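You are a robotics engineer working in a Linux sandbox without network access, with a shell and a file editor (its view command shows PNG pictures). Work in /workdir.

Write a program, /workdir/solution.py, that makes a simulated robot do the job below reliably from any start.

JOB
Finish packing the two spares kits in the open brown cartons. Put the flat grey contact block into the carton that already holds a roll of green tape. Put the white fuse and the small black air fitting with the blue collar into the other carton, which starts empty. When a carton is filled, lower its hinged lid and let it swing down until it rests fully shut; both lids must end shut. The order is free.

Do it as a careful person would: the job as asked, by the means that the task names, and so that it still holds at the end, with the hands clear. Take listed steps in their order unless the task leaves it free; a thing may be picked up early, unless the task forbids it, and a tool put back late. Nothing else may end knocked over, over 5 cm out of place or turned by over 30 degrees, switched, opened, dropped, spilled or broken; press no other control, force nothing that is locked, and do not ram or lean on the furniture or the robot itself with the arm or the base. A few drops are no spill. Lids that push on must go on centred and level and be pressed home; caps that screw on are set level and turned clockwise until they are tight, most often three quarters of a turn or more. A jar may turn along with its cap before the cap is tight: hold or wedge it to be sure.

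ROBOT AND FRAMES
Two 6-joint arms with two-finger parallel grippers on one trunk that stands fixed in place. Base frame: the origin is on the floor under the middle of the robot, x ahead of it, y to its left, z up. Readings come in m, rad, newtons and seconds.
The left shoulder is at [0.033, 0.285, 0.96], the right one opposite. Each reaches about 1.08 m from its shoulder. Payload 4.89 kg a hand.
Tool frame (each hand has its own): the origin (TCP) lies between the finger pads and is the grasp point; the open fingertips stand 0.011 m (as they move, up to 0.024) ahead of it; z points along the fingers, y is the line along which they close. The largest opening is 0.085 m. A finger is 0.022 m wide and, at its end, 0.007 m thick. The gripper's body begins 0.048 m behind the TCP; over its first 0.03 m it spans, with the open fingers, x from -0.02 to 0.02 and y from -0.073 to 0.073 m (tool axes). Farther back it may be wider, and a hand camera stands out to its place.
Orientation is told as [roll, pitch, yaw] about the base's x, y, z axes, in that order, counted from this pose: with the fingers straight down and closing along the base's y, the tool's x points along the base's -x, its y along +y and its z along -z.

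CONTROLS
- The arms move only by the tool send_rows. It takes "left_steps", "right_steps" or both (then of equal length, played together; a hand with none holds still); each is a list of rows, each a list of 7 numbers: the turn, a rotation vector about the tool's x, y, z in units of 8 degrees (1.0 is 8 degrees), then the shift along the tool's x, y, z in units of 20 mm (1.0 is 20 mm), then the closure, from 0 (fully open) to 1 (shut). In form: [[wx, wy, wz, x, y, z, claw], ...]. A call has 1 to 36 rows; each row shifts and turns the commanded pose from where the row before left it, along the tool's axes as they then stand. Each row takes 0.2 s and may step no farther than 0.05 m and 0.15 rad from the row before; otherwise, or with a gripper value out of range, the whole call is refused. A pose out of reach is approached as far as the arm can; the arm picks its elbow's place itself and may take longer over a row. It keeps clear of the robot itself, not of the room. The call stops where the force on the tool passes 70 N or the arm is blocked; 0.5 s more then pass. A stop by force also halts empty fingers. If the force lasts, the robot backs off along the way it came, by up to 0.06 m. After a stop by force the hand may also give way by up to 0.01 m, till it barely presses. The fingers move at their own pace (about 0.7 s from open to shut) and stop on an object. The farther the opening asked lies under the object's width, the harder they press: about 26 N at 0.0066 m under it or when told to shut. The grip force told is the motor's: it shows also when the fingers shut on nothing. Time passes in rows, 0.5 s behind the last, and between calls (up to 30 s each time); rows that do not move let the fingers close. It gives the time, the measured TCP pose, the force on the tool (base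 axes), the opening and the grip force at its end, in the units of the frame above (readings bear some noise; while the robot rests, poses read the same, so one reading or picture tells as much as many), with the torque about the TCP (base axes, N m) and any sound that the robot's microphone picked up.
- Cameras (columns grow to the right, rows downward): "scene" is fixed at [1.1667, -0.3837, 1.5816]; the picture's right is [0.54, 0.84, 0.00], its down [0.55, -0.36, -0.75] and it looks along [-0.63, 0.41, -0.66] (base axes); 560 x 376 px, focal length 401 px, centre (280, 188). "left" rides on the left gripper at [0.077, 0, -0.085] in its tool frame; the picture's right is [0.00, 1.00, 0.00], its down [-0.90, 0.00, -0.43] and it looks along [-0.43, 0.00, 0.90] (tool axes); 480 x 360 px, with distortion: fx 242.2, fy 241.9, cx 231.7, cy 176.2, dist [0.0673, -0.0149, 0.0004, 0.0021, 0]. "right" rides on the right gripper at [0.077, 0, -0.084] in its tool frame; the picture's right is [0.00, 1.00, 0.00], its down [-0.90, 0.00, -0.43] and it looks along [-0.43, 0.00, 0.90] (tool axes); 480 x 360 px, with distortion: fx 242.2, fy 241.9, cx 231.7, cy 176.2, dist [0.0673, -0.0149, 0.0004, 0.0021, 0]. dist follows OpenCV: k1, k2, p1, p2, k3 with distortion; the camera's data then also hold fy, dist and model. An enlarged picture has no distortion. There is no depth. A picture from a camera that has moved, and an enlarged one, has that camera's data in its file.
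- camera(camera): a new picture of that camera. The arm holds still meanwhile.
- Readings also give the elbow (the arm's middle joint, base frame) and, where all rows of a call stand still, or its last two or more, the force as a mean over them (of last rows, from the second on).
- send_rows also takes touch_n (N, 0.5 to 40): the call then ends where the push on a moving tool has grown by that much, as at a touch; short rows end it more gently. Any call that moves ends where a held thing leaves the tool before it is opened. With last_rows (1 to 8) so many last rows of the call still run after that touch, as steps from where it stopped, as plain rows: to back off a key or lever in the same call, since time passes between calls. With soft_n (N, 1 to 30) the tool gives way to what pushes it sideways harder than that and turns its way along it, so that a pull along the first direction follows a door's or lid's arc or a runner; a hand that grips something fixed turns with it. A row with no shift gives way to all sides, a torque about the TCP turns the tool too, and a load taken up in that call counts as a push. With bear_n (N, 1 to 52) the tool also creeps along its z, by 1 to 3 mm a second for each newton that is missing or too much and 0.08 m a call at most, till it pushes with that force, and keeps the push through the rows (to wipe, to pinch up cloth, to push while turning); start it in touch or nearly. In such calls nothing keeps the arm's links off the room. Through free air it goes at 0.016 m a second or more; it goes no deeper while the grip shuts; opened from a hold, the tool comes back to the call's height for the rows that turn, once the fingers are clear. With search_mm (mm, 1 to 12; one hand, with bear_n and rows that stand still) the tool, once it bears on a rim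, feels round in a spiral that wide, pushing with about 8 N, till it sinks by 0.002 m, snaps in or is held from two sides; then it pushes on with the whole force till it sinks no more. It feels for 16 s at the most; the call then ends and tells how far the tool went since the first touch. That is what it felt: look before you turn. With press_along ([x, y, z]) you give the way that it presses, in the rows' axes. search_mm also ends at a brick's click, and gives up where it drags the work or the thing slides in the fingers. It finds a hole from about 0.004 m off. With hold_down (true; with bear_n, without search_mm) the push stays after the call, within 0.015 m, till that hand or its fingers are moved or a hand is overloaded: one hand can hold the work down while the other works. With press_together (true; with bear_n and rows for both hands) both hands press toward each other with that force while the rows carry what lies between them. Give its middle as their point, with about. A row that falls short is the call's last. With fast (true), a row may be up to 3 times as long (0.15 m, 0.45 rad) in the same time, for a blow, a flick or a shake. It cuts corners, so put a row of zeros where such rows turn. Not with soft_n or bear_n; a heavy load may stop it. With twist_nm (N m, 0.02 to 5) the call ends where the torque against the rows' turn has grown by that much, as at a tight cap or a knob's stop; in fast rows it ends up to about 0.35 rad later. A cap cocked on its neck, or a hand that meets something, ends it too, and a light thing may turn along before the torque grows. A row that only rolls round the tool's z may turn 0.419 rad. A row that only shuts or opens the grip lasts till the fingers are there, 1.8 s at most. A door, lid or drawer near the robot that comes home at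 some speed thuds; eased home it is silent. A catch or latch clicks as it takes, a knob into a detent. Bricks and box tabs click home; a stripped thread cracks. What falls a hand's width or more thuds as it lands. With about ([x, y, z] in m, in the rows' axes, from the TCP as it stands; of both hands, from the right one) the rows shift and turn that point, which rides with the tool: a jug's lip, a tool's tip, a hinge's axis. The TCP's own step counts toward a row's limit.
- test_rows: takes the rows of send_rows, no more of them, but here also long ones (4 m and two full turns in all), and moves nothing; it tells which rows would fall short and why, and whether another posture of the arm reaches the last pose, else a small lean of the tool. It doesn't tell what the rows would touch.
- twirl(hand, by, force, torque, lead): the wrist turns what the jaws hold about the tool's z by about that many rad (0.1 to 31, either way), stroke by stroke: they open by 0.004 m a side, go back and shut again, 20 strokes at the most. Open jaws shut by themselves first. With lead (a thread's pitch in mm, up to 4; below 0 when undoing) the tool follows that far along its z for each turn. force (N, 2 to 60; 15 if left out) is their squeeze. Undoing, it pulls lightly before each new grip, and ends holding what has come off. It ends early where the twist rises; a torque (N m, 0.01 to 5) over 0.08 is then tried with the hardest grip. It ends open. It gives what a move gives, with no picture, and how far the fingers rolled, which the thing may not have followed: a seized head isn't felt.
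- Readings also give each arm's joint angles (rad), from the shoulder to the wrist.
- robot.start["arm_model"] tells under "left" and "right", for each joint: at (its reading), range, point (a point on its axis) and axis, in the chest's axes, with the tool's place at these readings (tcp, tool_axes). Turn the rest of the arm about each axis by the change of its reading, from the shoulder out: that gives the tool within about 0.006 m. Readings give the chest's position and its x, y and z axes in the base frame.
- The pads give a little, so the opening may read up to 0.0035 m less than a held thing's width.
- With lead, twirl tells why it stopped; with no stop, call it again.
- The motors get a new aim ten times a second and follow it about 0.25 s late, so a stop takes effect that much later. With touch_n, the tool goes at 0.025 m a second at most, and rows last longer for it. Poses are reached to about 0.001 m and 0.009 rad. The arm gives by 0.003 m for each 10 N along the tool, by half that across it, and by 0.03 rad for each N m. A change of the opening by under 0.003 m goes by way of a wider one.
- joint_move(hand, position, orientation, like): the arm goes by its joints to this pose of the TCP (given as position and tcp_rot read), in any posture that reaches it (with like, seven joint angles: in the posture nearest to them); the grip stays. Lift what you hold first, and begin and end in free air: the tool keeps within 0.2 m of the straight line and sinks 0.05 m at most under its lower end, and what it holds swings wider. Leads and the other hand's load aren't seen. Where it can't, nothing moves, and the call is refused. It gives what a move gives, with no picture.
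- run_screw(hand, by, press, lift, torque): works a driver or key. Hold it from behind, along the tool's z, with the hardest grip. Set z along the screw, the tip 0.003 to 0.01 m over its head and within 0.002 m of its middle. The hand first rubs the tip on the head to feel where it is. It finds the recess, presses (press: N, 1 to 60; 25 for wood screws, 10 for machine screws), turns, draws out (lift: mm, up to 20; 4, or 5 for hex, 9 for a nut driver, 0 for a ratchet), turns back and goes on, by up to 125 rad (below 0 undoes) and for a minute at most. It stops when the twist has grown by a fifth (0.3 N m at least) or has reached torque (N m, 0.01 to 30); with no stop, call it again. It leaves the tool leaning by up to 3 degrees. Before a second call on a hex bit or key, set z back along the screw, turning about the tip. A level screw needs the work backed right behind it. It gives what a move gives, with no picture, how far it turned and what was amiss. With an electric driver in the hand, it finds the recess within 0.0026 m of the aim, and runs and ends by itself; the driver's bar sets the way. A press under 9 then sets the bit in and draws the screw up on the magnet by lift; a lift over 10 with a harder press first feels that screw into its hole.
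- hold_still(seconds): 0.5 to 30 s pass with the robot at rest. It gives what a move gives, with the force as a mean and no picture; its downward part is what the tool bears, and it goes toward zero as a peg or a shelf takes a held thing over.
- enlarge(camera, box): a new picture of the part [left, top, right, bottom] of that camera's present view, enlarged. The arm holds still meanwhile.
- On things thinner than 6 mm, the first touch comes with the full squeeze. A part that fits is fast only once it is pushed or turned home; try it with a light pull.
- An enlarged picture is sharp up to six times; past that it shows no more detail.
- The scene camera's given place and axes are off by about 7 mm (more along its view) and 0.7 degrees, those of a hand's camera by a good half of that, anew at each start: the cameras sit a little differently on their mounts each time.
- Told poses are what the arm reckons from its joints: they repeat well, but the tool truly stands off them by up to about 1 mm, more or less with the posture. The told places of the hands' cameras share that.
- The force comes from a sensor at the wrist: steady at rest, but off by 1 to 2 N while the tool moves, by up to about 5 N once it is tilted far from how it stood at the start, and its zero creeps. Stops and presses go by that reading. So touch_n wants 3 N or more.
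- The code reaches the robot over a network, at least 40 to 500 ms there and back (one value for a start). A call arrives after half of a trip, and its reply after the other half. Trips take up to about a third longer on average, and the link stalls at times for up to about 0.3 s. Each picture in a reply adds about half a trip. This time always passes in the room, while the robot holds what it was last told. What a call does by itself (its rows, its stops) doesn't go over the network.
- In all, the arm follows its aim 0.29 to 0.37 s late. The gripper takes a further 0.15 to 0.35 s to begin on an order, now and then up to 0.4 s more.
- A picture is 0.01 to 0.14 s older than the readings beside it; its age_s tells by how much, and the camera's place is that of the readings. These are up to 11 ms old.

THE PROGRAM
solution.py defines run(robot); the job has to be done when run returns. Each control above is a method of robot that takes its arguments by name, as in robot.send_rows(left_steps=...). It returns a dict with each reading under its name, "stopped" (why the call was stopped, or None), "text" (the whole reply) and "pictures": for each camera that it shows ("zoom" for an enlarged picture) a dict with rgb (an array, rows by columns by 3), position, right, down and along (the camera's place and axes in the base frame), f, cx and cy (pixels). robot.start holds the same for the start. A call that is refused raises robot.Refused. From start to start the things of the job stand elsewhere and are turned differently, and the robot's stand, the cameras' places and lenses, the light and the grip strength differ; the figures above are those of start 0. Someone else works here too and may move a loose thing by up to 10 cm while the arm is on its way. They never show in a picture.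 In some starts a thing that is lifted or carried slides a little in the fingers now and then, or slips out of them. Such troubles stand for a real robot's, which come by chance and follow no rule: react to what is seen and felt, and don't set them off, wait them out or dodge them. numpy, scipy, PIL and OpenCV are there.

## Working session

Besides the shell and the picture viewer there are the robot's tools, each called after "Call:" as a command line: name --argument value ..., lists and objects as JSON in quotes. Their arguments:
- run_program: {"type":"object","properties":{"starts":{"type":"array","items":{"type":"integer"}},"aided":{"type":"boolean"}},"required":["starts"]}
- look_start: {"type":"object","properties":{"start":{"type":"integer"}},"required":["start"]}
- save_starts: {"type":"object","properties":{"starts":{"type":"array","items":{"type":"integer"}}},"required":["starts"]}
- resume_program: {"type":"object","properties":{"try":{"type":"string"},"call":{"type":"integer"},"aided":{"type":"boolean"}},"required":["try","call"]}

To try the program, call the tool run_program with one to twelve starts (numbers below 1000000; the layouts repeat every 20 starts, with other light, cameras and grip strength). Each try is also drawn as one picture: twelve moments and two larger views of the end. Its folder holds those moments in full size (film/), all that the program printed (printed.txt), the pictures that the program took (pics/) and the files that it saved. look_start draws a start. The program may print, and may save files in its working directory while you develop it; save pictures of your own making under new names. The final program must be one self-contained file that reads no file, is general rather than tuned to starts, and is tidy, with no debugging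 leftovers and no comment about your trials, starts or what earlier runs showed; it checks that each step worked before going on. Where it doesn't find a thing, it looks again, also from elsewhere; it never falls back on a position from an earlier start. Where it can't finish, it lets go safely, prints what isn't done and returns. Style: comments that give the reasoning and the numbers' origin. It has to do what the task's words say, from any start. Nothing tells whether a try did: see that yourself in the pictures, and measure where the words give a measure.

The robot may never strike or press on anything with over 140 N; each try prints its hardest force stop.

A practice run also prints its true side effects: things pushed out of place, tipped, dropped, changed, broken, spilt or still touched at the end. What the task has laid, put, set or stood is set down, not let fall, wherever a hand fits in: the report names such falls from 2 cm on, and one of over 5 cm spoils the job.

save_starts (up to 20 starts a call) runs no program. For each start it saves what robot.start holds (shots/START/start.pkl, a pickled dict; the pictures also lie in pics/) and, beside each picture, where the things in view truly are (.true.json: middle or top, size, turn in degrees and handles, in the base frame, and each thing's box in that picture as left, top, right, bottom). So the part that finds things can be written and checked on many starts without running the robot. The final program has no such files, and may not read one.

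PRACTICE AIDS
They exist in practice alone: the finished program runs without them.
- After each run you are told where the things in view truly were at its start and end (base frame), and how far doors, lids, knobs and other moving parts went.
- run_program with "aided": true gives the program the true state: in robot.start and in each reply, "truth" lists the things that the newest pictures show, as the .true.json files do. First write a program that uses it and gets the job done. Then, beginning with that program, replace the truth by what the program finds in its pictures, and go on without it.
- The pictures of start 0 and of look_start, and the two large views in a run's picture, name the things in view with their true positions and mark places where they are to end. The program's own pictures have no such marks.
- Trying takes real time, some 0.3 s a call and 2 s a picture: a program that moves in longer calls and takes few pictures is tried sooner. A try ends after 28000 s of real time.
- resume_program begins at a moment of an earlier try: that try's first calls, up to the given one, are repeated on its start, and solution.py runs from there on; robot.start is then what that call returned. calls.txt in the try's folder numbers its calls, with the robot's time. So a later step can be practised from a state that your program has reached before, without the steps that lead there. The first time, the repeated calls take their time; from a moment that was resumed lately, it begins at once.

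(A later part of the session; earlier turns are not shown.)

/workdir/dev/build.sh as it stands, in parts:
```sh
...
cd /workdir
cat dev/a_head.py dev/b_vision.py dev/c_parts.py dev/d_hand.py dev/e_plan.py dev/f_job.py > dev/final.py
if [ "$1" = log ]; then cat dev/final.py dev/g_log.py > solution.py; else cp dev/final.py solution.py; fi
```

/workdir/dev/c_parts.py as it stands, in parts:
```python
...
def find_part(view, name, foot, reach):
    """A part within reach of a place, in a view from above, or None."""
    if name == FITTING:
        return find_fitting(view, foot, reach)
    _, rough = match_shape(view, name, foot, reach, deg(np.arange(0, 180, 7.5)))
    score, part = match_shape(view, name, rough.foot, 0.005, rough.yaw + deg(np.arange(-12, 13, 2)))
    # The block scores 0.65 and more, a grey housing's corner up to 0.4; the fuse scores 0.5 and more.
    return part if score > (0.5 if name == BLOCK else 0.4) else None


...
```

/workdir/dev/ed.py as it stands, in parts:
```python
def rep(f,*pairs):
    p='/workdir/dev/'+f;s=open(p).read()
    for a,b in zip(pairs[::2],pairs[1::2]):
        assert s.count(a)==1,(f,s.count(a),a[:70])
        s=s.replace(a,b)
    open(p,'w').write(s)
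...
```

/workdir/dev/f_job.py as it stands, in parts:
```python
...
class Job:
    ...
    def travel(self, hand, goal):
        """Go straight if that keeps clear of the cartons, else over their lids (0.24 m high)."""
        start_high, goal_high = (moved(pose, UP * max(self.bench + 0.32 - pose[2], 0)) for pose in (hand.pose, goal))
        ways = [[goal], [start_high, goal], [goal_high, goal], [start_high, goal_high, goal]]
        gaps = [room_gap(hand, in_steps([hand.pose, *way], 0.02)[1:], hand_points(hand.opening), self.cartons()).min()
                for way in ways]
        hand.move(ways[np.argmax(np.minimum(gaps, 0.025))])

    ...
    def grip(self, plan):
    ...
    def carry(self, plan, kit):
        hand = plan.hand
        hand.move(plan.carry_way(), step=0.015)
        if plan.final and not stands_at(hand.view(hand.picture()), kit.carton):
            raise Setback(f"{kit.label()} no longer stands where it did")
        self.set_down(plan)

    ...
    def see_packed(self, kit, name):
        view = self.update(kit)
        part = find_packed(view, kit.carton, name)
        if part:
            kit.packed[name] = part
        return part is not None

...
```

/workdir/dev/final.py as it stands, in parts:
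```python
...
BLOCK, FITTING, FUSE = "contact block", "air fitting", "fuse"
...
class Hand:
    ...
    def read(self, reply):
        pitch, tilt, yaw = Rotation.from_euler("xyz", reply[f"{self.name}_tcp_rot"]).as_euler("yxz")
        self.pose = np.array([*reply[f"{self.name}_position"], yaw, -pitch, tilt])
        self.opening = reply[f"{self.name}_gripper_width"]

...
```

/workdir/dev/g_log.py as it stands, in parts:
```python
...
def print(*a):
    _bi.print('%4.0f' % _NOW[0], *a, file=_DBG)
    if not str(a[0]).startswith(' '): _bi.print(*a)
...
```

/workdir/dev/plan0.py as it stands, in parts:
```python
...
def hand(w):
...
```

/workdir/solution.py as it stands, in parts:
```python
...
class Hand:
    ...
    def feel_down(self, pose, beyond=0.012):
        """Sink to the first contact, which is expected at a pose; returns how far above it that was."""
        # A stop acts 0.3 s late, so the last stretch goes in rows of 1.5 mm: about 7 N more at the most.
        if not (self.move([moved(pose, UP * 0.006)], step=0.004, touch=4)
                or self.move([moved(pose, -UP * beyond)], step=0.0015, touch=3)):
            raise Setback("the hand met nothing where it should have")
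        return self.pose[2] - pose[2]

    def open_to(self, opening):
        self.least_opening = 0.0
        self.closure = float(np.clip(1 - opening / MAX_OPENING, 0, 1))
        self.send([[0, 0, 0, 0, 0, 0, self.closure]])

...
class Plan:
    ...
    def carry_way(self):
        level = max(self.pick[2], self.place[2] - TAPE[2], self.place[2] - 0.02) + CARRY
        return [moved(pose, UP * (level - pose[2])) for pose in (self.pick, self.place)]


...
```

```bash
cd /workdir && sed -n 850,1300p solution.py
```

```text
    The fingers lie along the lid while it leans back, and point down from there on.
    """
    yaw = wrap(carton.yaw, np.pi)
    side = np.sign(np.cos(carton.yaw - yaw))
    return pose_with([0, side * FORK / 2, tip_ahead(FORK)],
                     carton.point(HINGE) + carton.lid_axes(angle) @ [0, -radius, off],
                     yaw, lean, side * min(0, np.pi / 2 - angle))


# ---------------------------------------------------------------- the job

@dataclass
class Kit:
    carton: Carton
    tape: np.ndarray   # the middle of the roll's top, or None
    packed: dict = field(default_factory=dict)

    def wanted(self):
        return [FITTING, FUSE] if self.tape is None else [BLOCK]

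    def label(self):
        return "the carton without tape" if self.tape is None else "the carton with the tape"

    def spots(self, part):
        """Where a part fits in, as rows [x, y, z, yaw, cost]."""
        if part.name == BLOCK:  # the 45 mm beside the roll are too few, so it lies flat on top
            middle = aim = self.tape
            grid = np.arange(-8, 9, 4), np.arange(-8, 9, 4), [-15, 0, 15]  # mm, mm, degrees
        else:
            # The hand leans toward the robot: the fitting goes to the far side, and the fuse after it.
            far = np.sign(np.cos(self.carton.yaw))
            middle = self.carton.point(UP * FLOOR)
            aim = self.carton.point([far * (0.033 if part.name == FITTING else -0.012), 0, FLOOR])
            grid = np.arange(-42, 43, 6), np.arange(-30, 31, 10), np.arange(-45, 46, 15)
        rows = []
        for x, y, yaw in itertools.product(*grid):
            placed = replace(part, foot=middle + turn("z", self.carton.yaw) @ [x / 1000, y / 1000, 0],
                             yaw=self.carton.yaw + deg(yaw))
            edges = np.linspace(*np.split(placed.box().corners(), 2), 9)
            cost = (20 * np.linalg.norm(placed.foot - aim) + deg(abs(yaw)) + crowding(self.carton.inset(edges).min())
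                    + sum(brushing(other.box().distance(edges).min()) for other in self.packed.values()))
            if np.isfinite(cost):
                rows.append([*placed.foot, placed.yaw, cost])
        return np.array(rows)


class Job:
    def __init__(self, robot):
        self.robot = robot
        self.hands = [Hand(robot, "left"), Hand(robot, "right")]
        self.hand = None   # the one at work
        self.bench = USUAL_BENCH
        self.kits = []
        self.plan = None   # of the part last gripped
        self.failed = []   # the poses at which a grip or a setting down came to nothing

    def cartons(self):
        return [kit.carton for kit in self.kits]

    def middle(self):
        return np.mean([carton.foot for carton in self.cartons()], axis=0)

    def nearest_hands(self, point):
        return sorted(self.hands, key=lambda hand: np.linalg.norm(hand.base - point))

    def set_bench(self, height):
        for kit in self.kits:
            kit.carton.foot[2] = height
            if kit.tape is not None:
                kit.tape[2] = height + FLOOR + TAPE[2]
        self.bench = height

    # Getting about.

    def travel(self, hand, goal):
        """Go straight if that keeps clear of the cartons, else over their lids (0.24 m high)."""
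        start_high, goal_high = (moved(pose, UP * max(self.bench + 0.32 - pose[2], 0)) for pose in (hand.pose, goal))
        ways = [[goal], [start_high, goal], [goal_high, goal], [start_high, goal_high, goal]]
        gaps = [room_gap(hand, in_steps([hand.pose, *way], 0.02)[1:], hand_points(hand.opening), self.cartons()).min()
                for way in ways]
        hand.move(ways[np.argmax(np.minimum(gaps, 0.025))])

    def park(self, hand):
        """Up and out beside the trunk, where it is out of the other's way and casts no shadow."""
        rest = np.array([*hand.base + [0.34, hand.side * 0.03, 0.24], 0, 0, 0])
        if np.linalg.norm(hand.pose - rest) > 0.05:
            self.travel(hand, rest)

    def use(self, hand):
        if hand is not self.hand:
            self.park(self.hands[hand is self.hands[0]])
            self.hand = hand

    def hover(self, target, height, hands=None):
        """Point a hand at a place from a height, leaning no more than reach and lids call for."""
        for lean, hand in itertools.product(deg([0, 8, 16, 24, 32]), hands or [self.hand]):
            for yaw in (0.0, np.arctan2(*(target - hand.base)[1::-1])):
                pose = pose_with([0, 0, height], target, yaw, lean)
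                if room_gap(hand, pose[None], hand_points(MAX_OPENING), self.cartons())[0] > 0.015:
                    self.use(hand)
                    hand.closure = 0.0
                    self.travel(hand, pose)
                    return hand
        if hands is None:
            return self.hover(target, height, self.nearest_hands(target))
        raise Setback("a place to be looked at is out of reach")

    # The cartons.

    def survey(self, place):
        """The open carton nearest to a place, measured from above it, or None."""
        hand = self.hover(place, 0.33, self.nearest_hands(place)[:1])
        picture = hand.picture()
        hand.calibrate(picture)
        view = hand.view(picture)
        for guess in sorted(rough_cartons(view, self.bench), key=lambda c: np.linalg.norm(c.foot - place)):
            carton, share = fit_carton(view, guess)
            if share > 0.8 and np.linalg.norm(carton.foot - place) < 0.2:  # a right fit has 0.9 and more
                return carton
        return None

    def find_kits(self):
        """Measure both cartons, beginning where the scene camera shows them, and see which holds the tape."""
        places = [carton.foot for carton in rough_cartons(View(self.robot.start["pictures"]["scene"]), self.bench)]
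        places += [np.array([x, y, self.bench]) for x in (0.62, 0.5, 0.74) for y in (0.2, -0.2, 0, 0.35, -0.35)]
        for place in places:
            if any(np.linalg.norm(carton.foot - place) < 0.12 for carton in self.cartons()):
                continue
            try:
                carton = self.survey(place)
                if carton and np.linalg.norm(carton.foot - place) > 0.05:  # its floor is seen only from right above
                    carton = self.survey(carton.foot)
            except Setback as setback:
                print("Looking for the cartons:", setback)
                continue
            if carton and all(np.linalg.norm(other.foot - carton.foot) > 0.1 for other in self.cartons()):
                self.kits.append(Kit(carton, find_tape(self.hand.enlarged_view(), carton)))
            if len(self.kits) == 2:
                break
        if len(self.kits) < 2 or (self.kits[0].tape is None) == (self.kits[1].tape is None):
            raise Setback("no pair of open cartons, one with tape and one without, was found")
        self.set_bench(self.middle()[2])
        self.kits.sort(key=lambda kit: kit.tape is None)

    def update(self, kit):
        """Measure a carton anew, as it is loose. Returns a close view into it."""
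        carton = self.survey(kit.carton.foot)
        if carton is None:
            raise Setback(f"{kit.label()} is not seen where it was")
        kit.carton = carton
        view = self.hand.enlarged_view()
        if kit.tape is not None and not kit.packed:
            seen = find_tape(view, carton)
            kit.tape = kit.tape if seen is None else seen
        self.set_bench(self.bench)
        return view

    # The parts.

    def look_for(self, name, place, height, reach):
        """Look down at a place on the bench. Returns the part, or None, and the view."""
        place = np.append(place[:2], self.bench)
        # The hand stays over the stretch around the cartons: farther out stand tall machines.
        aim = self.middle() + np.clip(place - self.middle(), [-0.2, -0.33, 0], [0.16, 0.33, 0])
        view = self.hover(aim, height).enlarged_view()
        return find_part(view.without(carton_solids(*self.cartons()), grow=2), name, place, reach), view

    def measure(self, name, place):
        """The part near a place, from close above it, and the clutter around it; or None."""
        for _ in range(3):
            part, view = self.look_for(name, place, 0.17, 0.11)
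            if part is None:
                return None
            if np.linalg.norm((part.foot - place)[:2]) < 0.03:
                return part, Clutter(view, part, self.cartons())
            place = part.foot
        return None

    def find(self, name, last_seen):
        """As measure, wherever the part is on the bench: first where it was, then ever farther out."""
        found = last_seen is not None and self.measure(name, last_seen)
        grid = [np.array([x, y, 0]) for x in (0, -0.12, 0.1) for y in (0, 0.15, -0.15, 0.3, -0.3)]
        for offset in sorted(grid, key=np.linalg.norm):
            if found:
                return found
            part, _ = self.look_for(name, self.middle() + offset, 0.29, 0.19)
            found = part and self.measure(name, part.foot)
        return found

    def free_spots(self, part, clutter):
        """Bare places near a part, the more room the better, as rows [x, y, z, yaw, cost]."""
        feet = clutter.points[::10, ::10].reshape(-1, 3)
        room = np.minimum(clutter.room[::10, ::10].ravel() - part.box().size[0] / 2,
                          np.min([carton.body().distance(feet) for carton in self.cartons()], axis=0) - 0.07)
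        best = [k for k in np.argsort(-room)[:12] if room[k] > 0.005]
        return np.array([[*feet[k], yaw, -20 * room[k] + abs(yaw)] for k in best for yaw in deg([-30, 0, 30])])

    def choose_plan(self, kit, part, clutter, fetched_out):
        """A part that lies hemmed in goes to a free spot first; from there, any way into the carton will do."""
        boxes = [packed.box() for packed in kit.packed.values()]
        last_resorts = []
        for final, spots in ((True, kit.spots(part)), (False, self.free_spots(part, clutter))):
            for hand in self.nearest_hands(kit.carton.foot) if len(spots) else ():
                plan = plan_move(hand, part, spots, final, self.cartons(), boxes, clutter, self.failed)
                if plan and (plan.cost < RISKY or final and fetched_out):
                    return plan
                last_resorts += [plan] if plan else []
        if not last_resorts:
            raise Setback("there is no room for the fingers around it")
        return min(last_resorts, key=lambda plan: plan.cost)

    def check_still_there(self, plan):
        """Returns how far the part is off the middle between the pads."""
        hand = plan.hand
        if out_of_sight(hand.pose[None], plan.part, self.cartons())[0]:
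            return np.zeros(3)  # touch and the fingers' opening have to tell
        shift = shift_from(hand.view(hand.picture()), plan.part)
        along, across = (None, None) if shift is None else shift[:2] @ turn("z", plan.pick[3])[:2, :2]
        # The camera looks along the pads at a flat angle, so it tells that way to 1 cm only.
        if shift is None or abs(across) > 0.009 or abs(along) > 0.013:
            raise Setback("it no longer lies where it did")
        return turn("z", plan.pick[3]) @ [0, across, 0]

    def grip(self, plan):
        hand = plan.hand
        self.use(hand)
        hand.closure = 1 - plan.opening / MAX_OPENING
        self.travel(hand, plan.carry_way()[0])
        if hand.move([moved(plan.pick, UP * 0.035)], step=0.005, touch=4):
            raise Setback("the hand met something above it")
        correction = self.check_still_there(plan)
        plan.pick, plan.part.foot = moved(plan.pick, correction), plan.part.foot + correction
        hand.move([moved(plan.pick, UP * 0.035)])
        # The tips go down as the fingers shut, so the open ones meet the bench that much below the pose.
        sink = (tip_ahead(plan.width) - tip_ahead(plan.opening)) * np.cos(plan.pick[4]) + 0.001
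        error = hand.feel_down(moved(plan.pick, -UP * sink))
        if error > 0.007:
            raise Setback("a finger came down on something")
        self.set_bench(self.bench + error)
        plan.pick, plan.place = moved(plan.pick, UP * error), moved(plan.place, UP * error)
        plan.part.foot[2] += error
        hand.move([plan.pick])
        self.check_still_there(plan)
        hand.open_to(0.0)
        # The pads give by up to 3.5 mm. The fitting's body is 4 mm thinner than its base, and the
        # block 10 mm shorter without its clips.
        least = plan.width - (0.014 if plan.width > BLOCK_BODY[0] else 0.008)
        if not least < hand.opening < plan.width + 0.008:
            hand.open_to(plan.opening)
            raise Setback(f"the fingers shut to {hand.opening * 1000:.0f} mm")
        hand.least_opening = least
        self.plan = plan

    def set_down(self, plan):
        """Lower the held part till it rests, let go and rise."""
        hand = plan.hand
        # It touches early if it has slid in the fingers, or meets the fitting, which is 24 mm high.
        if hand.feel_down(plan.place) > 0.028:
            self.failed.append(plan.place)
            raise Setback("it met something on the way down")
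        hand.open_to(hand.opening + 0.010)
        hand.move([moved(hand.pose, UP * CARRY)], step=0.02)

    def carry(self, plan, kit):
        hand = plan.hand
        hand.move(plan.carry_way(), step=0.015)
        if plan.final and not stands_at(hand.view(hand.picture()), kit.carton):
            raise Setback(f"{kit.label()} no longer stands where it did")
        self.set_down(plan)

    def back_off(self):
        """After a setback: put back what is still held, and bring the hand up into free air."""
        hand = self.hand
        hand.move([moved(hand.pose, UP * max(self.bench + CARRY + 0.025 - hand.pose[2], 0))], step=0.02)
        if hand.least_opening:
            self.travel(hand, self.plan.carry_way()[0])
            hand.feel_down(self.plan.pick)
            hand.open_to(self.plan.opening)
            hand.move([moved(hand.pose, UP * CARRY)], step=0.02)

    def pack(self, kit, name):
        """Get one part into its carton; True once it is seen there."""
        last_seen, fetched_out = None, False
        for _ in range(10):
            self.plan = None
            try:
                self.use(self.nearest_hands(kit.carton.foot)[0])
                found = self.find(name, last_seen)
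                if not found:
                    print(f"The {name} is nowhere to be seen on the bench.")
                    return self.see_packed(kit, name)
                last_seen = found[0].foot
                plan = self.choose_plan(kit, *found, fetched_out)
                fetched_out = False
                self.failed.append(plan.pick)
                self.grip(plan)
                self.failed.pop()
                self.carry(plan, kit)
                if not plan.final:
                    last_seen, fetched_out = plan.place[:3], True
                elif self.see_packed(kit, name):
                    return True
            except Setback as setback:
                print(f"The {name}: {setback}.")
                with contextlib.suppress(Setback):
                    self.back_off()
                    if self.plan and self.see_packed(kit, name):  # it was on its way, and may have got there
                        return True
        return False

    def see_packed(self, kit, name):
        view = self.update(kit)
        part = find_packed(view, kit.carton, name)
        if part:
            kit.packed[name] = part
        return part is not None

    # The lids.

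    def lower_lid(self, carton):
        """Lead the lid down along its arc, since its stiff hinge holds it at any angle; True if it is felt to rest."""
        hand = self.nearest_hands(carton.foot)[0]
        self.use(hand)
        angles = np.linspace(carton.lid, deg(4), max(int(carton.lid / deg(5)), 1) + 1)
        for lean in deg([0, 10, 20, 30]):
            above = lid_pose(carton, carton.lid, lean, radius=0.21, off=0.025)
            arc = [lid_pose(carton, angle, lean) for angle in angles]
            if hand.wrist(np.array([above, *arc]))[2].min() > 0.015:
                break
        hand.closure = 1 - FORK / MAX_OPENING
        self.travel(hand, above)
        if not stands_at(hand.view(hand.picture()), carton):
            raise Setback("the carton no longer stands where it did")
        if hand.move([lid_pose(carton, carton.lid, lean, off=0.025)], step=0.005, touch=4):
            raise Setback("a finger met its edge")
        hand.move(arc[:1], step=0.01)
        if hand.move(arc[1:], touch=12):  # well over the 5 N by which the reading strays with the tilt
            raise Setback("something holds it up")
        # Leaning, a corner of the fingertip touches first.
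        gap = hand.feel_down(moved(lid_pose(carton, 0.0, lean, off=LID[2]), UP * 0.011 * np.sin(lean)))
        hand.move([moved(hand.pose, UP * 0.06)], step=0.02)
        return gap < 0.004

    def shut(self, kit):
        """Shut a carton's lid; True once it is both felt and seen to be down."""
        for _ in range(4):
            felt = False
            try:
                felt = self.lower_lid(kit.carton)
            except Setback as setback:
                print(f"The lid of {kit.label()}: {setback}.")
                with contextlib.suppress(Setback):
                    self.hand.move([moved(self.hand.pose, UP * 0.08)], step=0.02)
            with contextlib.suppress(Setback):
                hand = self.hover(kit.carton.foot, 0.33)
                carton, share = refit_lid(hand.view(hand.picture()), kit.carton)
                kit.carton = carton if share > 0.7 else self.survey(kit.carton.foot) or kit.carton
                self.set_bench(self.bench)
                if felt and kit.carton.lid < deg(8):  # from above, the angle is told to a few degrees only
                    return True
        return False

    def work(self):
        """Do the job; returns what is left undone."""
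        try:
            self.find_kits()
        except Setback as setback:
            return [f"everything, as {setback}"]
        undone = []
        for kit in self.kits:
            missing = [name for name in kit.wanted() if not self.pack(kit, name)]
            undone += [f"the {name} is not in {kit.label()}" for name in missing]
            if missing or not self.shut(kit):  # an unfilled carton is left open
                undone.append(f"the lid of {kit.label()} is not shut")
        return undone


def run(robot):
    job = Job(robot)
    undone = job.work()
    with contextlib.suppress(Setback):
        if job.hand:
            job.back_off()
            job.park(job.hand)
    print("Not done: " + "; ".join(undone) + "." if undone else "Both kits are packed and shut.")
```

```bash
cd /workdir && cat dev/build.sh dev/ed.py && python3 - <<'E'
import sys; sys.path.insert(0,'dev')
p='dev/c_parts.py'; s=open(p).read()
old='''    # The block scores 0.65 and more, a grey housing's corner up to 0.4; the fuse scores 0.5 and more.
    return part if score > (0.5 if name == BLOCK else 0.4) else None'''
new='''    # Either part scores 0.5 and more; the corner of a grey housing passes for the block with up to 0.4.
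    return part if score > (0.46 if name == BLOCK else 0.4) else None'''
assert old in s
open(p,'w').write(s.replace(old,new))
for f in 'a_head b_vision c_parts d_hand e_plan f_job'.split():
    s=open(f'dev/{f}.py').read()
    print(f, repr(s[:30]), repr(s[-30:]))
E
```

```text
#!/bin/sh
cd /workdir
cat dev/a_head.py dev/b_vision.py dev/c_parts.py dev/d_hand.py dev/e_plan.py dev/f_job.py > dev/final.py
if [ "$1" = log ]; then cat dev/final.py dev/g_log.py > solution.py; else cp dev/final.py solution.py; fi
def rep(f,*pairs):
    p='/workdir/dev/'+f;s=open(p).read()
    for a,b in zip(pairs[::2],pairs[1::2]):
        assert s.count(a)==1,(f,s.count(a),a[:70])
        s=s.replace(a,b)
    open(p,'w').write(s)
def between(f,a,b,new):
    p='/workdir/dev/'+f;s=open(p).read();i=s.index(a);j=s.index(b,i) if b else len(s)
    open(p,'w').write(s[:i]+new+s[j:])
a_head '"""Pack two spares kits: three' 'z", self.yaw) @ LYING_COLLAR)\n'
b_vision '\n# ---------------------------' 'eturn fit_carton(view, guess)\n'
c_parts '\n\n# --------------------------' '- (0.080 if tall else 0.025))\n'
d_hand '\n\n# --------------------------' '5 + [0.065]), 0.817 - stretch\n'
e_plan '\n\n# --------------------------' ' * min(0, np.pi / 2 - angle))\n'
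f_job '\n\n# --------------------------' 'h kits are packed and shut.")\n'
```

```bash
cd /workdir && python3 - <<'E'
import sys; sys.path.insert(0,'dev')
from ed import rep
s=open('dev/b_vision.py').read()
open('dev/b_vision.py','w').write('\n'+s)
rep('f_job.py',
'''            self.travel(hand, self.plan.carry_way()[0])
            hand.feel_down(self.plan.pick)
            hand.open_to(self.plan.opening)
''',
'''            self.travel(hand, self.plan.carry_way()[0])
            with contextlib.suppress(Setback):  # however this ends, the part is as low as it will go
                hand.feel_down(self.plan.pick)
            hand.open_to(self.plan.opening)
''',
'''        for _ in range(10):
            self.plan = None
            try:
''',
'''        for _ in range(10):
            gripped = False
            try:
''',
'''                self.failed.append(plan.pick)
                self.grip(plan)
                self.failed.pop()
                self.carry(plan, kit)
''',
'''                self.failed.append(plan.pick)  # until the grip has proved good
                self.grip(plan)
                self.failed.pop()
                gripped = True
                self.carry(plan, kit)
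''',
'''                    if self.plan and self.see_packed(kit, name):  # it was on its way, and may have got there
''',
'''                    if gripped and self.see_packed(kit, name):  # it was on its way, and may have got there
''')
E
dev/build.sh && python3 - <<'E'
import ast,re,collections
src=open('/workdir/solution.py').read()
t=ast.parse(src)
names=collections.Counter(re.findall(r'[A-Za-z_][A-Za-z_0-9]*',re.sub(r'#.*','',src)))
defs=set()
for n in ast.walk(t):
    if isinstance(n,(ast.FunctionDef,ast.ClassDef)): defs.add(n.name)
    elif isinstance(n,ast.Name) and isinstance(n.ctx,ast.Store): defs.add(n.id)
    elif isinstance(n,ast.Attribute) and isinstance(n.ctx,ast.Store): defs.add(n.attr)
    elif isinstance(n,(ast.Import,ast.ImportFrom)):
        for a in n.names: defs.add(a.asname or a.name)
    elif isinstance(n,ast.arg): defs.add(n.arg)
print('once:',[d for d in defs if names[d]<2])
for f in ast.walk(t):
    if isinstance(f,ast.FunctionDef):
        st={n.id for n in ast.walk(f) if isinstance(n,ast.Name) and isinstance(n.ctx,ast.Store)}|{a.arg for a in f.args.args}
        ld={n.id for n in ast.walk(f) if isinstance(n,ast.Name) and isinstance(n.ctx,ast.Load)}
        u=st-ld-{'_','self'}
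        if u: print(f.name,u)
print('long',[(i+1,len(l)) for i,l in enumerate(src.splitlines()) if len(l)>120])
print([ (i+1,l) for i,l in enumerate(src.splitlines()) if re.search(r'trial|truth|debug|start \d|earlier|open\(',l)])
E
```

```text
once: ['run']
long []
[(328, '                trial = score(values + move)'), (329, '                if trial > best:'), (330, '                    best, values = trial, values + move')]
```

```bash
cd /workdir && sed -i 's/trial = score(values + move)/reached = score(values + move)/; s/if trial > best:/if reached > best:/; s/best, values = trial, values + move/best, values = reached, values + move/' dev/b_vision.py && dev/build.sh && python3 -c "import solution" && grep -n "reached" solution.py && md5sum solution.py
```

```text
328:                reached = score(values + move)
329:                if reached > best:
330:                    best, values = reached, values + move
2ab380b3cf2f335a6be9df911ba17fab  solution.py
```

Call:
run_program --starts '[100,101,102,103,104,105,106,107,108,109]' --aided false

```text
start 100: the program ran to its end; ended at 202 s after 98 calls; force stops 0; side effects: none; picture: runs/014_start100/film.png
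truly, at the start (base frame, m): contact block middle [0.64, 0.03, 0.808], turned -90.0 degrees; mains coil carton top [0.67, 0.2, 0.803], turned 0.0 degrees; mains coil carton lid middle [0.67, 0.308, 0.955], turned to 110.1 degrees (shut 0.0, open 150.0); fuse middle [0.66, -0.07, 0.807], turned -90.0 degrees; low volt carton top [0.65, -0.25, 0.803], turned 180.0 degrees; air fitting middle [0.74, -0.02, 0.811], turned -90.0 degrees; low volt carton lid middle [0.65, -0.359, 0.955], turned to 110.1 degrees (shut 0.0, open 150.0); carton middle [0.67, 0.2, 0.838], turned 0.0 degrees; insulating tape middle [0.67, 0.2, 0.812], turned -90.0 degrees
truly, at the end (base frame, m): mains coil carton lid middle [0.67, 0.197, 0.878], turned to -0.0 degrees (shut 0.0, open 150.0); fuse middle [0.633, -0.248, 0.81], turned 179.0 degrees; low volt carton top [0.65, -0.25, 0.803], turned 180.0 degrees; air fitting middle [0.681, -0.249, 0.814], turned -90.0 degrees; low volt carton lid middle [0.65, -0.247, 0.878], turned to -0.0 degrees (shut 0.0, open 150.0)
truly, parts that move: mains coil carton lid turns from 0 (shut) to 150 (open) degrees: 110.1 at the start, -0 to 110.1 on the way, -0 at the end; low volt carton lid turns from 0 (shut) to 150 (open) degrees: 110.1 at the start, -0 to 110.1 on the way, -0 at the end; motor connector turns from 0 (shut) to 70 (open) degrees: 0 at the start, 0 to 0 on the way, 0 at the end; stop button slides from 0 (shut) to 4 (open) mm: -0 at the start, -0 to -0 on the way, -0 at the end; pick button slides from 0 (shut) to 4 (open) mm: -0 at the start, -0 to -0 on the way, -0 at the end; run button slides from 0 (shut) to 4 (open) mm: -0 at the start, -0 to -0 on the way, -0 at the end; lower button slides from 0 (shut) to 4 (open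) mm: -0 at the start, -0 to -0 on the way, -0 at the end; belt speed dial turns from -60 (shut) to 60 (open) degrees: 0 at the start, 0 to 0 on the way, 0 at the end
Both kits are packed and shut.

start 101: the program ran to its end; ended at 189 s after 97 calls; force stops 0; side effects: none; picture: runs/014_start101/film.png
truly, at the start (base frame, m): contact block middle [0.64, 0.08, 0.808], turned -90.0 degrees; mains coil carton top [0.67, 0.25, 0.803], turned 0.0 degrees; mains coil carton lid middle [0.67, 0.359, 0.955], turned to 110.1 degrees (shut 0.0, open 150.0); fuse middle [0.66, -0.02, 0.807], turned -90.0 degrees; low volt carton top [0.65, -0.2, 0.803], turned -180.0 degrees; air fitting middle [0.74, 0.03, 0.811], turned -90.0 degrees; low volt carton lid middle [0.65, -0.309, 0.955], turned to 110.1 degrees (shut 0.0, open 150.0)
truly, at the end (base frame, m): mains coil carton lid middle [0.67, 0.247, 0.878], turned to -0.0 degrees (shut 0.0, open 150.0); fuse middle [0.632, -0.201, 0.81], turned 0.0 degrees; low volt carton top [0.65, -0.2, 0.803], turned -180.0 degrees; air fitting middle [0.674, -0.2, 0.814], turned -89.0 degrees; low volt carton lid middle [0.65, -0.197, 0.878], turned to -0.0 degrees (shut 0.0, open 150.0)
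truly, parts that move: mains coil carton lid turns from 0 (shut) to 150 (open) degrees: 110.1 at the start, -0 to 110.1 on the way, -0 at the end; low volt carton lid turns from 0 (shut) to 150 (open) degrees: 110.1 at the start, -0 to 110.1 on the way, -0 at the end; stop button slides from 0 (shut) to 4 (open) mm: -0 at the start, -0 to -0 on the way, -0 at the end; run button slides from 0 (shut) to 4 (open) mm: -0 at the start, -0 to -0 on the way, -0 at the end; pick button slides from 0 (shut) to 4 (open) mm: -0 at the start, -0 to -0 on the way, -0 at the end; lower button slides from 0 (shut) to 4 (open) mm: -0 at the start, -0 to -0 on the way, -0 at the end; belt speed dial turns from -60 (shut) to 60 (open) degrees: 0 at the start, 0 to 0 on the way, 0 at the end; belt direction switch turns from -45 (shut) to 45 (open) degrees: 45 at the start, 45 to 45 on the way, 45 at the end
Both kits are packed and shut.

start 102: the program ran to its end; ended at 195 s after 97 calls; force stops 0; side effects: none; picture: runs/014_start102/film.png
truly, at the start (base frame, m): contact block middle [0.54, -0.02, 0.808], turned -90.0 degrees; mains coil carton top [0.57, 0.15, 0.803], turned 0.0 degrees; mains coil carton lid middle [0.57, 0.258, 0.955], turned to 110.1 degrees (shut 0.0, open 150.0); fuse middle [0.56, -0.12, 0.807], turned -90.0 degrees; low volt carton top [0.55, -0.3, 0.803], turned 180.0 degrees; air fitting middle [0.64, -0.07, 0.811], turned -90.0 degrees; low volt carton lid middle [0.55, -0.409, 0.955], turned to 110.1 degrees (shut 0.0, open 150.0); carton middle [0.55, -0.3, 0.838], turned 180.0 degrees; carton middle [0.57, 0.15, 0.838], turned 0.0 degrees; stop button middle [0.72, -0.292, 0.858], slid to -0.0 (shut 0.0, open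 0.004); insulating tape middle [0.57, 0.15, 0.812], turned -90.0 degrees; pick button middle [0.72, -0.339, 0.858], slid to -0.0 (shut 0.0, open 0.004); run button middle [0.72, -0.245, 0.858], slid to -0.0 (shut 0.0, open 0.004); lower button middle [0.72, -0.386, 0.858], slid to -0.0 (shut 0.0, open 0.004); test button middle [0.72, -0.433, 0.858], slid to -0.0 (shut 0.0, open 0.004); belt speed dial middle [0.77, -0.313, 0.861], turned to 0.0 degrees (shut -60.0, open 60.0)
truly, at the end (base frame, m): mains coil carton lid middle [0.57, 0.147, 0.878], turned to -0.0 degrees (shut 0.0, open 150.0); fuse middle [0.533, -0.3, 0.81], turned 0.0 degrees; low volt carton top [0.55, -0.3, 0.803], turned 180.0 degrees; air fitting middle [0.581, -0.301, 0.814], turned -90.0 degrees; low volt carton lid middle [0.55, -0.297, 0.878], turned to -0.0 degrees (shut 0.0, open 150.0); front clamp jaw middle [0.783, 0.471, 1.114], slid to -0.0 (shut -0.002, open 0.006); worn jaw pad middle [0.52, 0.39, 0.802], turned -90.0 degrees; carton middle [0.55, -0.3, 0.838], turned 180.0 degrees; lift head middle [0.827, 0.465, 1.189], slid to -0.0 (shut 0.0, open 0.094); ink pad middle [0.497, 0.618, 0.808], turned -90.0 degrees
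truly, parts that move: mains coil carton lid turns from 0 (shut) to 150 (open) degrees: 110.1 at the start, -0 to 110.1 on the way, -0 at the end; low volt carton lid turns from 0 (shut) to 150 (open) degrees: 110.1 at the start, -0 to 110.1 on the way, -0 at the end; stop button slides from 0 (shut) to 4 (open) mm: -0 at the start, -0 to -0 on the way, -0 at the end; pick button slides from 0 (shut) to 4 (open) mm: -0 at the start, -0 to -0 on the way, -0 at the end; run button slides from 0 (shut) to 4 (open) mm: -0 at the start, -0 to -0 on the way, -0 at the end; lower button slides from 0 (shut) to 4 (open) mm: -0 at the start, -0 to -0 on the way, -0 at the end; test button slides from 0 (shut) to 4 (open) mm: -0 at the start, -0 to -0 on the way, -0 at the end; belt speed dial turns from -60 (shut) to 60 (open) degrees: 0 at the start, 0 to 0 on the way, 0 at the end
Both kits are packed and shut.

start 103: the program ran to its end; ended at 206 s after 98 calls; force stops 0; side effects: none; picture: runs/014_start103/film.png
truly, at the start (base frame, m): contact block middle [0.64, -0.02, 0.808], turned -90.0 degrees; mains coil carton top [0.67, 0.15, 0.803], turned 0.0 degrees; mains coil carton lid middle [0.67, 0.258, 0.955], turned to 110.1 degrees (shut 0.0, open 150.0); fuse middle [0.66, -0.12, 0.807], turned -90.0 degrees; low volt carton top [0.65, -0.3, 0.803], turned 180.0 degrees; air fitting middle [0.74, -0.07, 0.811], turned -90.0 degrees; low volt carton lid middle [0.65, -0.409, 0.955], turned to 110.1 degrees (shut 0.0, open 150.0)
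truly, at the end (base frame, m): mains coil carton lid middle [0.67, 0.147, 0.878], turned to -0.0 degrees (shut 0.0, open 150.0); fuse middle [0.633, -0.301, 0.81], turned -180.0 degrees; low volt carton top [0.65, -0.3, 0.803], turned 180.0 degrees; air fitting middle [0.682, -0.301, 0.814], turned -89.0 degrees; low volt carton lid middle [0.65, -0.297, 0.878], turned to -0.0 degrees (shut 0.0, open 150.0)
truly, parts that move: mains coil carton lid turns from 0 (shut) to 150 (open) degrees: 110.1 at the start, -0 to 110.1 on the way, -0 at the end; low volt carton lid turns from 0 (shut) to 150 (open) degrees: 110.1 at the start, -0 to 110.1 on the way, -0 at the end; motor connector turns from 0 (shut) to 70 (open) degrees: 0 at the start, 0 to 0 on the way, 0 at the end; stop button slides from 0 (shut) to 4 (open) mm: -0 at the start, -0 to -0 on the way, -0 at the end; pick button slides from 0 (shut) to 4 (open) mm: -0 at the start, -0 to -0 on the way, -0 at the end; run button slides from 0 (shut) to 4 (open) mm: -0 at the start, -0 to -0 on the way, -0 at the end; lower button slides from 0 (shut) to 4 (open) mm: -0 at the start, -0 to -0 on the way, -0 at the end; belt speed dial turns from -60 (shut) to 60 (open) degrees: 0 at the start, 0 to 0 on the way, 0 at the end
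Both kits are packed and shut.

start 104: the program ran to its end; ended at 254 s after 136 calls; force stops 0; side effects: none; picture: runs/014_start104/film.png
truly, at the start (base frame, m): contact block middle [0.69, -0.02, 0.808], turned -90.0 degrees; mains coil carton top [0.72, 0.15, 0.803], turned 0.0 degrees; mains coil carton lid middle [0.72, 0.258, 0.955], turned to 110.1 degrees (shut 0.0, open 150.0); fuse middle [0.71, -0.12, 0.807], turned -90.0 degrees; low volt carton top [0.7, -0.3, 0.803], turned 180.0 degrees; air fitting middle [0.79, -0.07, 0.811], turned -90.0 degrees; low volt carton lid middle [0.7, -0.409, 0.955], turned to 110.1 degrees (shut 0.0, open 150.0); carton middle [0.7, -0.3, 0.838], turned 180.0 degrees; stop button middle [0.87, -0.292, 0.858], slid to -0.0 (shut 0.0, open 0.004); pick button middle [0.87, -0.339, 0.858], slid to -0.0 (shut 0.0, open 0.004)
truly, at the end (base frame, m): mains coil carton lid middle [0.72, 0.147, 0.878], turned to -0.0 degrees (shut 0.0, open 150.0); fuse middle [0.678, -0.3, 0.81], turned 0.0 degrees; low volt carton top [0.7, -0.3, 0.803], turned 180.0 degrees; air fitting middle [0.73, -0.3, 0.814], turned -105.0 degrees; low volt carton lid middle [0.7, -0.297, 0.878], turned to -0.0 degrees (shut 0.0, open 150.0)
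truly, parts that move: mains coil carton lid turns from 0 (shut) to 150 (open) degrees: 110.1 at the start, -0 to 110.1 on the way, -0 at the end; low volt carton lid turns from 0 (shut) to 150 (open) degrees: 110.1 at the start, -0 to 110.1 on the way, -0 at the end; stop button slides from 0 (shut) to 4 (open) mm: -0 at the start, -0 to -0 on the way, -0 at the end; pick button slides from 0 (shut) to 4 (open) mm: -0 at the start, -0 to -0 on the way, -0 at the end; run button slides from 0 (shut) to 4 (open) mm: -0 at the start, -0 to -0 on the way, -0 at the end; lower button slides from 0 (shut) to 4 (open) mm: -0 at the start, -0 to -0 on the way, -0 at the end; test button slides from 0 (shut) to 4 (open) mm: -0 at the start, -0 to -0 on the way, -0 at the end; belt speed dial turns from -60 (shut) to 60 (open) degrees: 0 at the start, 0 to 0 on the way, 0 at the end
The air fitting: it slipped out of the fingers.
The air fitting: the carton without tape no longer stands where it did.
Both kits are packed and shut.

start 105: the program ran to its end; ended at 194 s after 97 calls; force stops 0; side effects: none; picture: runs/014_start105/film.png
truly, at the start (base frame, m): contact block middle [0.59, 0.13, 0.808], turned -90.0 degrees; mains coil carton top [0.62, 0.3, 0.803], turned 0.0 degrees; mains coil carton lid middle [0.62, 0.409, 0.955], turned to 110.1 degrees (shut 0.0, open 150.0); fuse middle [0.61, 0.03, 0.807], turned -90.0 degrees; low volt carton top [0.6, -0.15, 0.803], turned -180.0 degrees; air fitting middle [0.69, 0.08, 0.811], turned -90.0 degrees; low volt carton lid middle [0.6, -0.259, 0.955], turned to 110.1 degrees (shut 0.0, open 150.0); carton middle [0.6, -0.15, 0.838], turned -180.0 degrees; carton middle [0.62, 0.3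, 0.838], turned 0.0 degrees; insulating tape middle [0.62, 0.3, 0.812], turned -90.0 degrees
truly, at the end (base frame, m): mains coil carton lid middle [0.62, 0.297, 0.878], turned to -0.0 degrees (shut 0.0, open 150.0); fuse middle [0.59, -0.148, 0.81], turned -1.0 degrees; low volt carton top [0.6, -0.15, 0.803], turned 180.0 degrees; air fitting middle [0.632, -0.148, 0.814], turned -90.0 degrees; low volt carton lid middle [0.6, -0.147, 0.878], turned to -0.0 degrees (shut 0.0, open 150.0); worn jaw pad middle [0.57, 0.54, 0.802], turned -90.0 degrees
truly, parts that move: mains coil carton lid turns from 0 (shut) to 150 (open) degrees: 110.1 at the start, -0 to 110.1 on the way, -0 at the end; low volt carton lid turns from 0 (shut) to 150 (open) degrees: 110.1 at the start, -0 to 110.1 on the way, -0 at the end; stop button slides from 0 (shut) to 4 (open) mm: -0 at the start, -0 to -0 on the way, -0 at the end; pick button slides from 0 (shut) to 4 (open) mm: -0 at the start, -0 to -0 on the way, -0 at the end; run button slides from 0 (shut) to 4 (open) mm: -0 at the start, -0 to -0 on the way, -0 at the end; lower button slides from 0 (shut) to 4 (open) mm: -0 at the start, -0 to -0 on the way, -0 at the end; test button slides from 0 (shut) to 4 (open) mm: -0 at the start, -0 to -0 on the way, -0 at the end; belt speed dial turns from -60 (shut) to 60 (open) degrees: 0 at the start, 0 to 0 on the way, 0 at the end
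Both kits are packed and shut.

start 106: the program ran to its end; ended at 200 s after 98 calls; force stops 0; side effects: none; picture: runs/014_start106/film.png
truly, at the start (base frame, m): contact block middle [0.54, -0.02, 0.808], turned -90.0 degrees; mains coil carton top [0.57, 0.15, 0.803], turned 0.0 degrees; mains coil carton lid middle [0.57, 0.258, 0.955], turned to 110.1 degrees (shut 0.0, open 150.0); fuse middle [0.56, -0.12, 0.807], turned -90.0 degrees; low volt carton top [0.55, -0.3, 0.803], turned 180.0 degrees; air fitting middle [0.64, -0.07, 0.811], turned -90.0 degrees; low volt carton lid middle [0.55, -0.409, 0.955], turned to 110.1 degrees (shut 0.0, open 150.0); carton middle [0.55, -0.3, 0.838], turned 180.0 degrees; carton middle [0.57, 0.15, 0.838], turned 0.0 degrees; insulating tape middle [0.57, 0.15, 0.812], turned -90.0 degrees; run button middle [0.72, -0.245, 0.858], slid to -0.0 (shut 0.0, open 0.004); stop button middle [0.72, -0.292, 0.858], slid to -0.0 (shut 0.0, open 0.004); pick button middle [0.72, -0.339, 0.858], slid to -0.0 (shut 0.0, open 0.004); lower button middle [0.72, -0.386, 0.858], slid to -0.0 (shut 0.0, open 0.004); belt direction switch middle [0.77, -0.252, 0.861], turned to 45.0 degrees (shut -45.0, open 45.0); belt speed dial middle [0.77, -0.313, 0.861], turned to 0.0 degrees (shut -60.0, open 60.0)
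truly, at the end (base frame, m): mains coil carton lid middle [0.57, 0.147, 0.878], turned to -0.0 degrees (shut 0.0, open 150.0); fuse middle [0.533, -0.298, 0.81], turned 0.0 degrees; low volt carton top [0.55, -0.3, 0.803], turned 180.0 degrees; air fitting middle [0.582, -0.298, 0.814], turned -90.0 degrees; low volt carton lid middle [0.55, -0.297, 0.878], turned to -0.0 degrees (shut 0.0, open 150.0); worn jaw pad middle [0.52, 0.39, 0.802], turned -90.0 degrees; carton middle [0.55, -0.3, 0.838], turned 180.0 degrees
truly, parts that move: mains coil carton lid turns from 0 (shut) to 150 (open) degrees: 110.1 at the start, -0 to 110.1 on the way, -0 at the end; low volt carton lid turns from 0 (shut) to 150 (open) degrees: 110.1 at the start, -0 to 110.1 on the way, -0 at the end; run button slides from 0 (shut) to 4 (open) mm: -0 at the start, -0 to -0 on the way, -0 at the end; stop button slides from 0 (shut) to 4 (open) mm: -0 at the start, -0 to -0 on the way, -0 at the end; pick button slides from 0 (shut) to 4 (open) mm: -0 at the start, -0 to -0 on the way, -0 at the end; lower button slides from 0 (shut) to 4 (open) mm: -0 at the start, -0 to -0 on the way, -0 at the end; belt direction switch turns from -45 (shut) to 45 (open) degrees: 45 at the start, 45 to 45 on the way, 45 at the end; belt speed dial turns from -60 (shut) to 60 (open) degrees: 0 at the start, 0 to 0 on the way, 0 at the end
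Both kits are packed and shut.

start 107: the program ran to its end; ended at 215 s after 98 calls; force stops 0; side effects: none; picture: runs/014_start107/film.png
truly, at the start (base frame, m): contact block middle [0.69, 0.13, 0.808], turned -90.0 degrees; mains coil carton top [0.72, 0.3, 0.803], turned 0.0 degrees; mains coil carton lid middle [0.72, 0.409, 0.955], turned to 110.1 degrees (shut 0.0, open 150.0); fuse middle [0.71, 0.03, 0.807], turned -90.0 degrees; low volt carton top [0.7, -0.15, 0.803], turned -180.0 degrees; air fitting middle [0.79, 0.08, 0.811], turned -90.0 degrees; low volt carton lid middle [0.7, -0.259, 0.955], turned to 110.1 degrees (shut 0.0, open 150.0); carton middle [0.72, 0.3, 0.838], turned 0.0 degrees; insulating tape middle [0.72, 0.3, 0.812], turned -90.0 degrees
truly, at the end (base frame, m): mains coil carton lid middle [0.72, 0.297, 0.878], turned to -0.0 degrees (shut 0.0, open 150.0); fuse middle [0.693, -0.148, 0.81], turned 0.0 degrees; low volt carton top [0.7, -0.15, 0.803], turned 180.0 degrees; air fitting middle [0.732, -0.148, 0.814], turned -90.0 degrees; low volt carton lid middle [0.7, -0.147, 0.878], turned to -0.0 degrees (shut 0.0, open 150.0)
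truly, parts that move: mains coil carton lid turns from 0 (shut) to 150 (open) degrees: 110.1 at the start, -0 to 110.1 on the way, -0 at the end; low volt carton lid turns from 0 (shut) to 150 (open) degrees: 110.1 at the start, -0 to 110.1 on the way, -0 at the end; front clamp jaw slides from -2 (shut) to 6 (open) mm: -0 at the start, -0 to -0 on the way, -0 at the end; motor connector turns from 0 (shut) to 70 (open) degrees: 0 at the start, 0 to 0 on the way, 0 at the end; lift head slides from 0 (shut) to 94 (open) mm: -0 at the start, -0 to -0 on the way, -0 at the end; stop button slides from 0 (shut) to 4 (open) mm: -0 at the start, -0 to -0 on the way, -0 at the end; pick button slides from 0 (shut) to 4 (open) mm: -0 at the start, -0 to -0 on the way, -0 at the end; run button slides from 0 (shut) to 4 (open) mm: -0 at the start, -0 to -0 on the way, -0 at the end
Both kits are packed and shut.

start 108: the program ran to its end; ended at 428 s after 208 calls; force stops 0; side effects: none; picture: runs/014_start108/film.png
truly, at the start (base frame, m): contact block middle [0.59, 0.08, 0.808], turned -90.0 degrees; mains coil carton top [0.62, 0.25, 0.803], turned 0.0 degrees; mains coil carton lid middle [0.62, 0.359, 0.955], turned to 110.1 degrees (shut 0.0, open 150.0); fuse middle [0.61, -0.02, 0.807], turned -90.0 degrees; low volt carton top [0.6, -0.2, 0.803], turned -180.0 degrees; air fitting middle [0.69, 0.03, 0.811], turned -90.0 degrees; low volt carton lid middle [0.6, -0.309, 0.955], turned to 110.1 degrees (shut 0.0, open 150.0)
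truly, at the end (base frame, m): mains coil carton lid middle [0.62, 0.247, 0.878], turned to -0.0 degrees (shut 0.0, open 150.0); fuse middle [0.591, -0.203, 0.81], turned 0.0 degrees; low volt carton top [0.6, -0.202, 0.803], turned 180.0 degrees; air fitting middle [0.613, -0.114, 0.808], turned -99.0 degrees; low volt carton lid middle [0.599, -0.31, 0.955], turned to 110.2 degrees (shut 0.0, open 150.0); worn jaw pad middle [0.57, 0.49, 0.802], turned -90.0 degrees
truly, parts that move: mains coil carton lid turns from 0 (shut) to 150 (open) degrees: 110.1 at the start, -0 to 110.1 on the way, -0 at the end; low volt carton lid turns from 0 (shut) to 150 (open) degrees: 110.1 at the start, 110 to 110.2 on the way, 110.2 at the end; motor connector turns from 0 (shut) to 70 (open) degrees: 0 at the start, 0 to 0 on the way, 0 at the end; stop button slides from 0 (shut) to 4 (open) mm: -0 at the start, -0 to -0 on the way, -0 at the end; run button slides from 0 (shut) to 4 (open) mm: -0 at the start, -0 to -0 on the way, -0 at the end; pick button slides from 0 (shut) to 4 (open) mm: -0 at the start, -0 to -0 on the way, -0 at the end; lower button slides from 0 (shut) to 4 (open) mm: -0 at the start, -0 to -0 on the way, -0 at the end; test button slides from 0 (shut) to 4 (open) mm: -0 at the start, -0 to -0 on the way, -0 at the end
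The contact block: it no longer lies where it did.
The contact block: it slipped out of the fingers.
The air fitting: the carton without tape no longer stands where it did.
The air fitting: it slipped out of the fingers.
The air fitting: a finger came down on something.
The air fitting: a finger came down on something.
The air fitting: a finger came down on something.
The air fitting: a finger came down on something.
The air fitting: a finger came down on something.
The air fitting: a finger came down on something.
The air fitting: a finger came down on something.
The air fitting: a finger came down on something.
The fuse: it slipped out of the fingers.
Not done: the air fitting is not in the carton without tape; the lid of the carton without tape is not shut.

start 109: the program ran to its end; ended at 277 s after 122 calls; force stops 0; side effects: none; picture: runs/014_start109/film.png
truly, at the start (base frame, m): contact block middle [0.74, -0.07, 0.808], turned -90.0 degrees; mains coil carton top [0.77, 0.1, 0.803], turned 0.0 degrees; mains coil carton lid middle [0.77, 0.209, 0.955], turned to 110.1 degrees (shut 0.0, open 150.0); fuse middle [0.76, -0.17, 0.807], turned -90.0 degrees; low volt carton top [0.75, -0.35, 0.803], turned -180.0 degrees; air fitting middle [0.84, -0.12, 0.811], turned -90.0 degrees; low volt carton lid middle [0.75, -0.459, 0.955], turned to 110.1 degrees (shut 0.0, open 150.0)
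truly, at the end (base frame, m): mains coil carton lid middle [0.77, 0.097, 0.878], turned to -0.0 degrees (shut 0.0, open 150.0); fuse middle [0.73, -0.348, 0.81], turned -180.0 degrees; low volt carton top [0.75, -0.35, 0.803], turned 180.0 degrees; air fitting middle [0.782, -0.347, 0.814], turned -90.0 degrees; low volt carton lid middle [0.75, -0.347, 0.878], turned to -0.0 degrees (shut 0.0, open 150.0)
truly, parts that move: mains coil carton lid turns from 0 (shut) to 150 (open) degrees: 110.1 at the start, -0 to 110.1 on the way, -0 at the end; low volt carton lid turns from 0 (shut) to 150 (open) degrees: 110.1 at the start, -0 to 110.1 on the way, -0 at the end; front clamp jaw slides from -2 (shut) to 6 (open) mm: -0 at the start, -0 to -0 on the way, -0 at the end; motor connector turns from 0 (shut) to 70 (open) degrees: 0 at the start, 0 to 0 on the way, 0 at the end; lift head slides from 0 (shut) to 94 (open) mm: -0 at the start, -0 to -0 on the way, -0 at the end; pick button slides from 0 (shut) to 4 (open) mm: -0 at the start, -0 to -0 on the way, -0 at the end; stop button slides from 0 (shut) to 4 (open) mm: -0 at the start, -0 to -0 on the way, -0 at the end; lower button slides from 0 (shut) to 4 (open) mm: -0 at the start, -0 to -0 on the way, -0 at the end
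The contact block: it no longer lies where it did.
Both kits are packed and shut.
```

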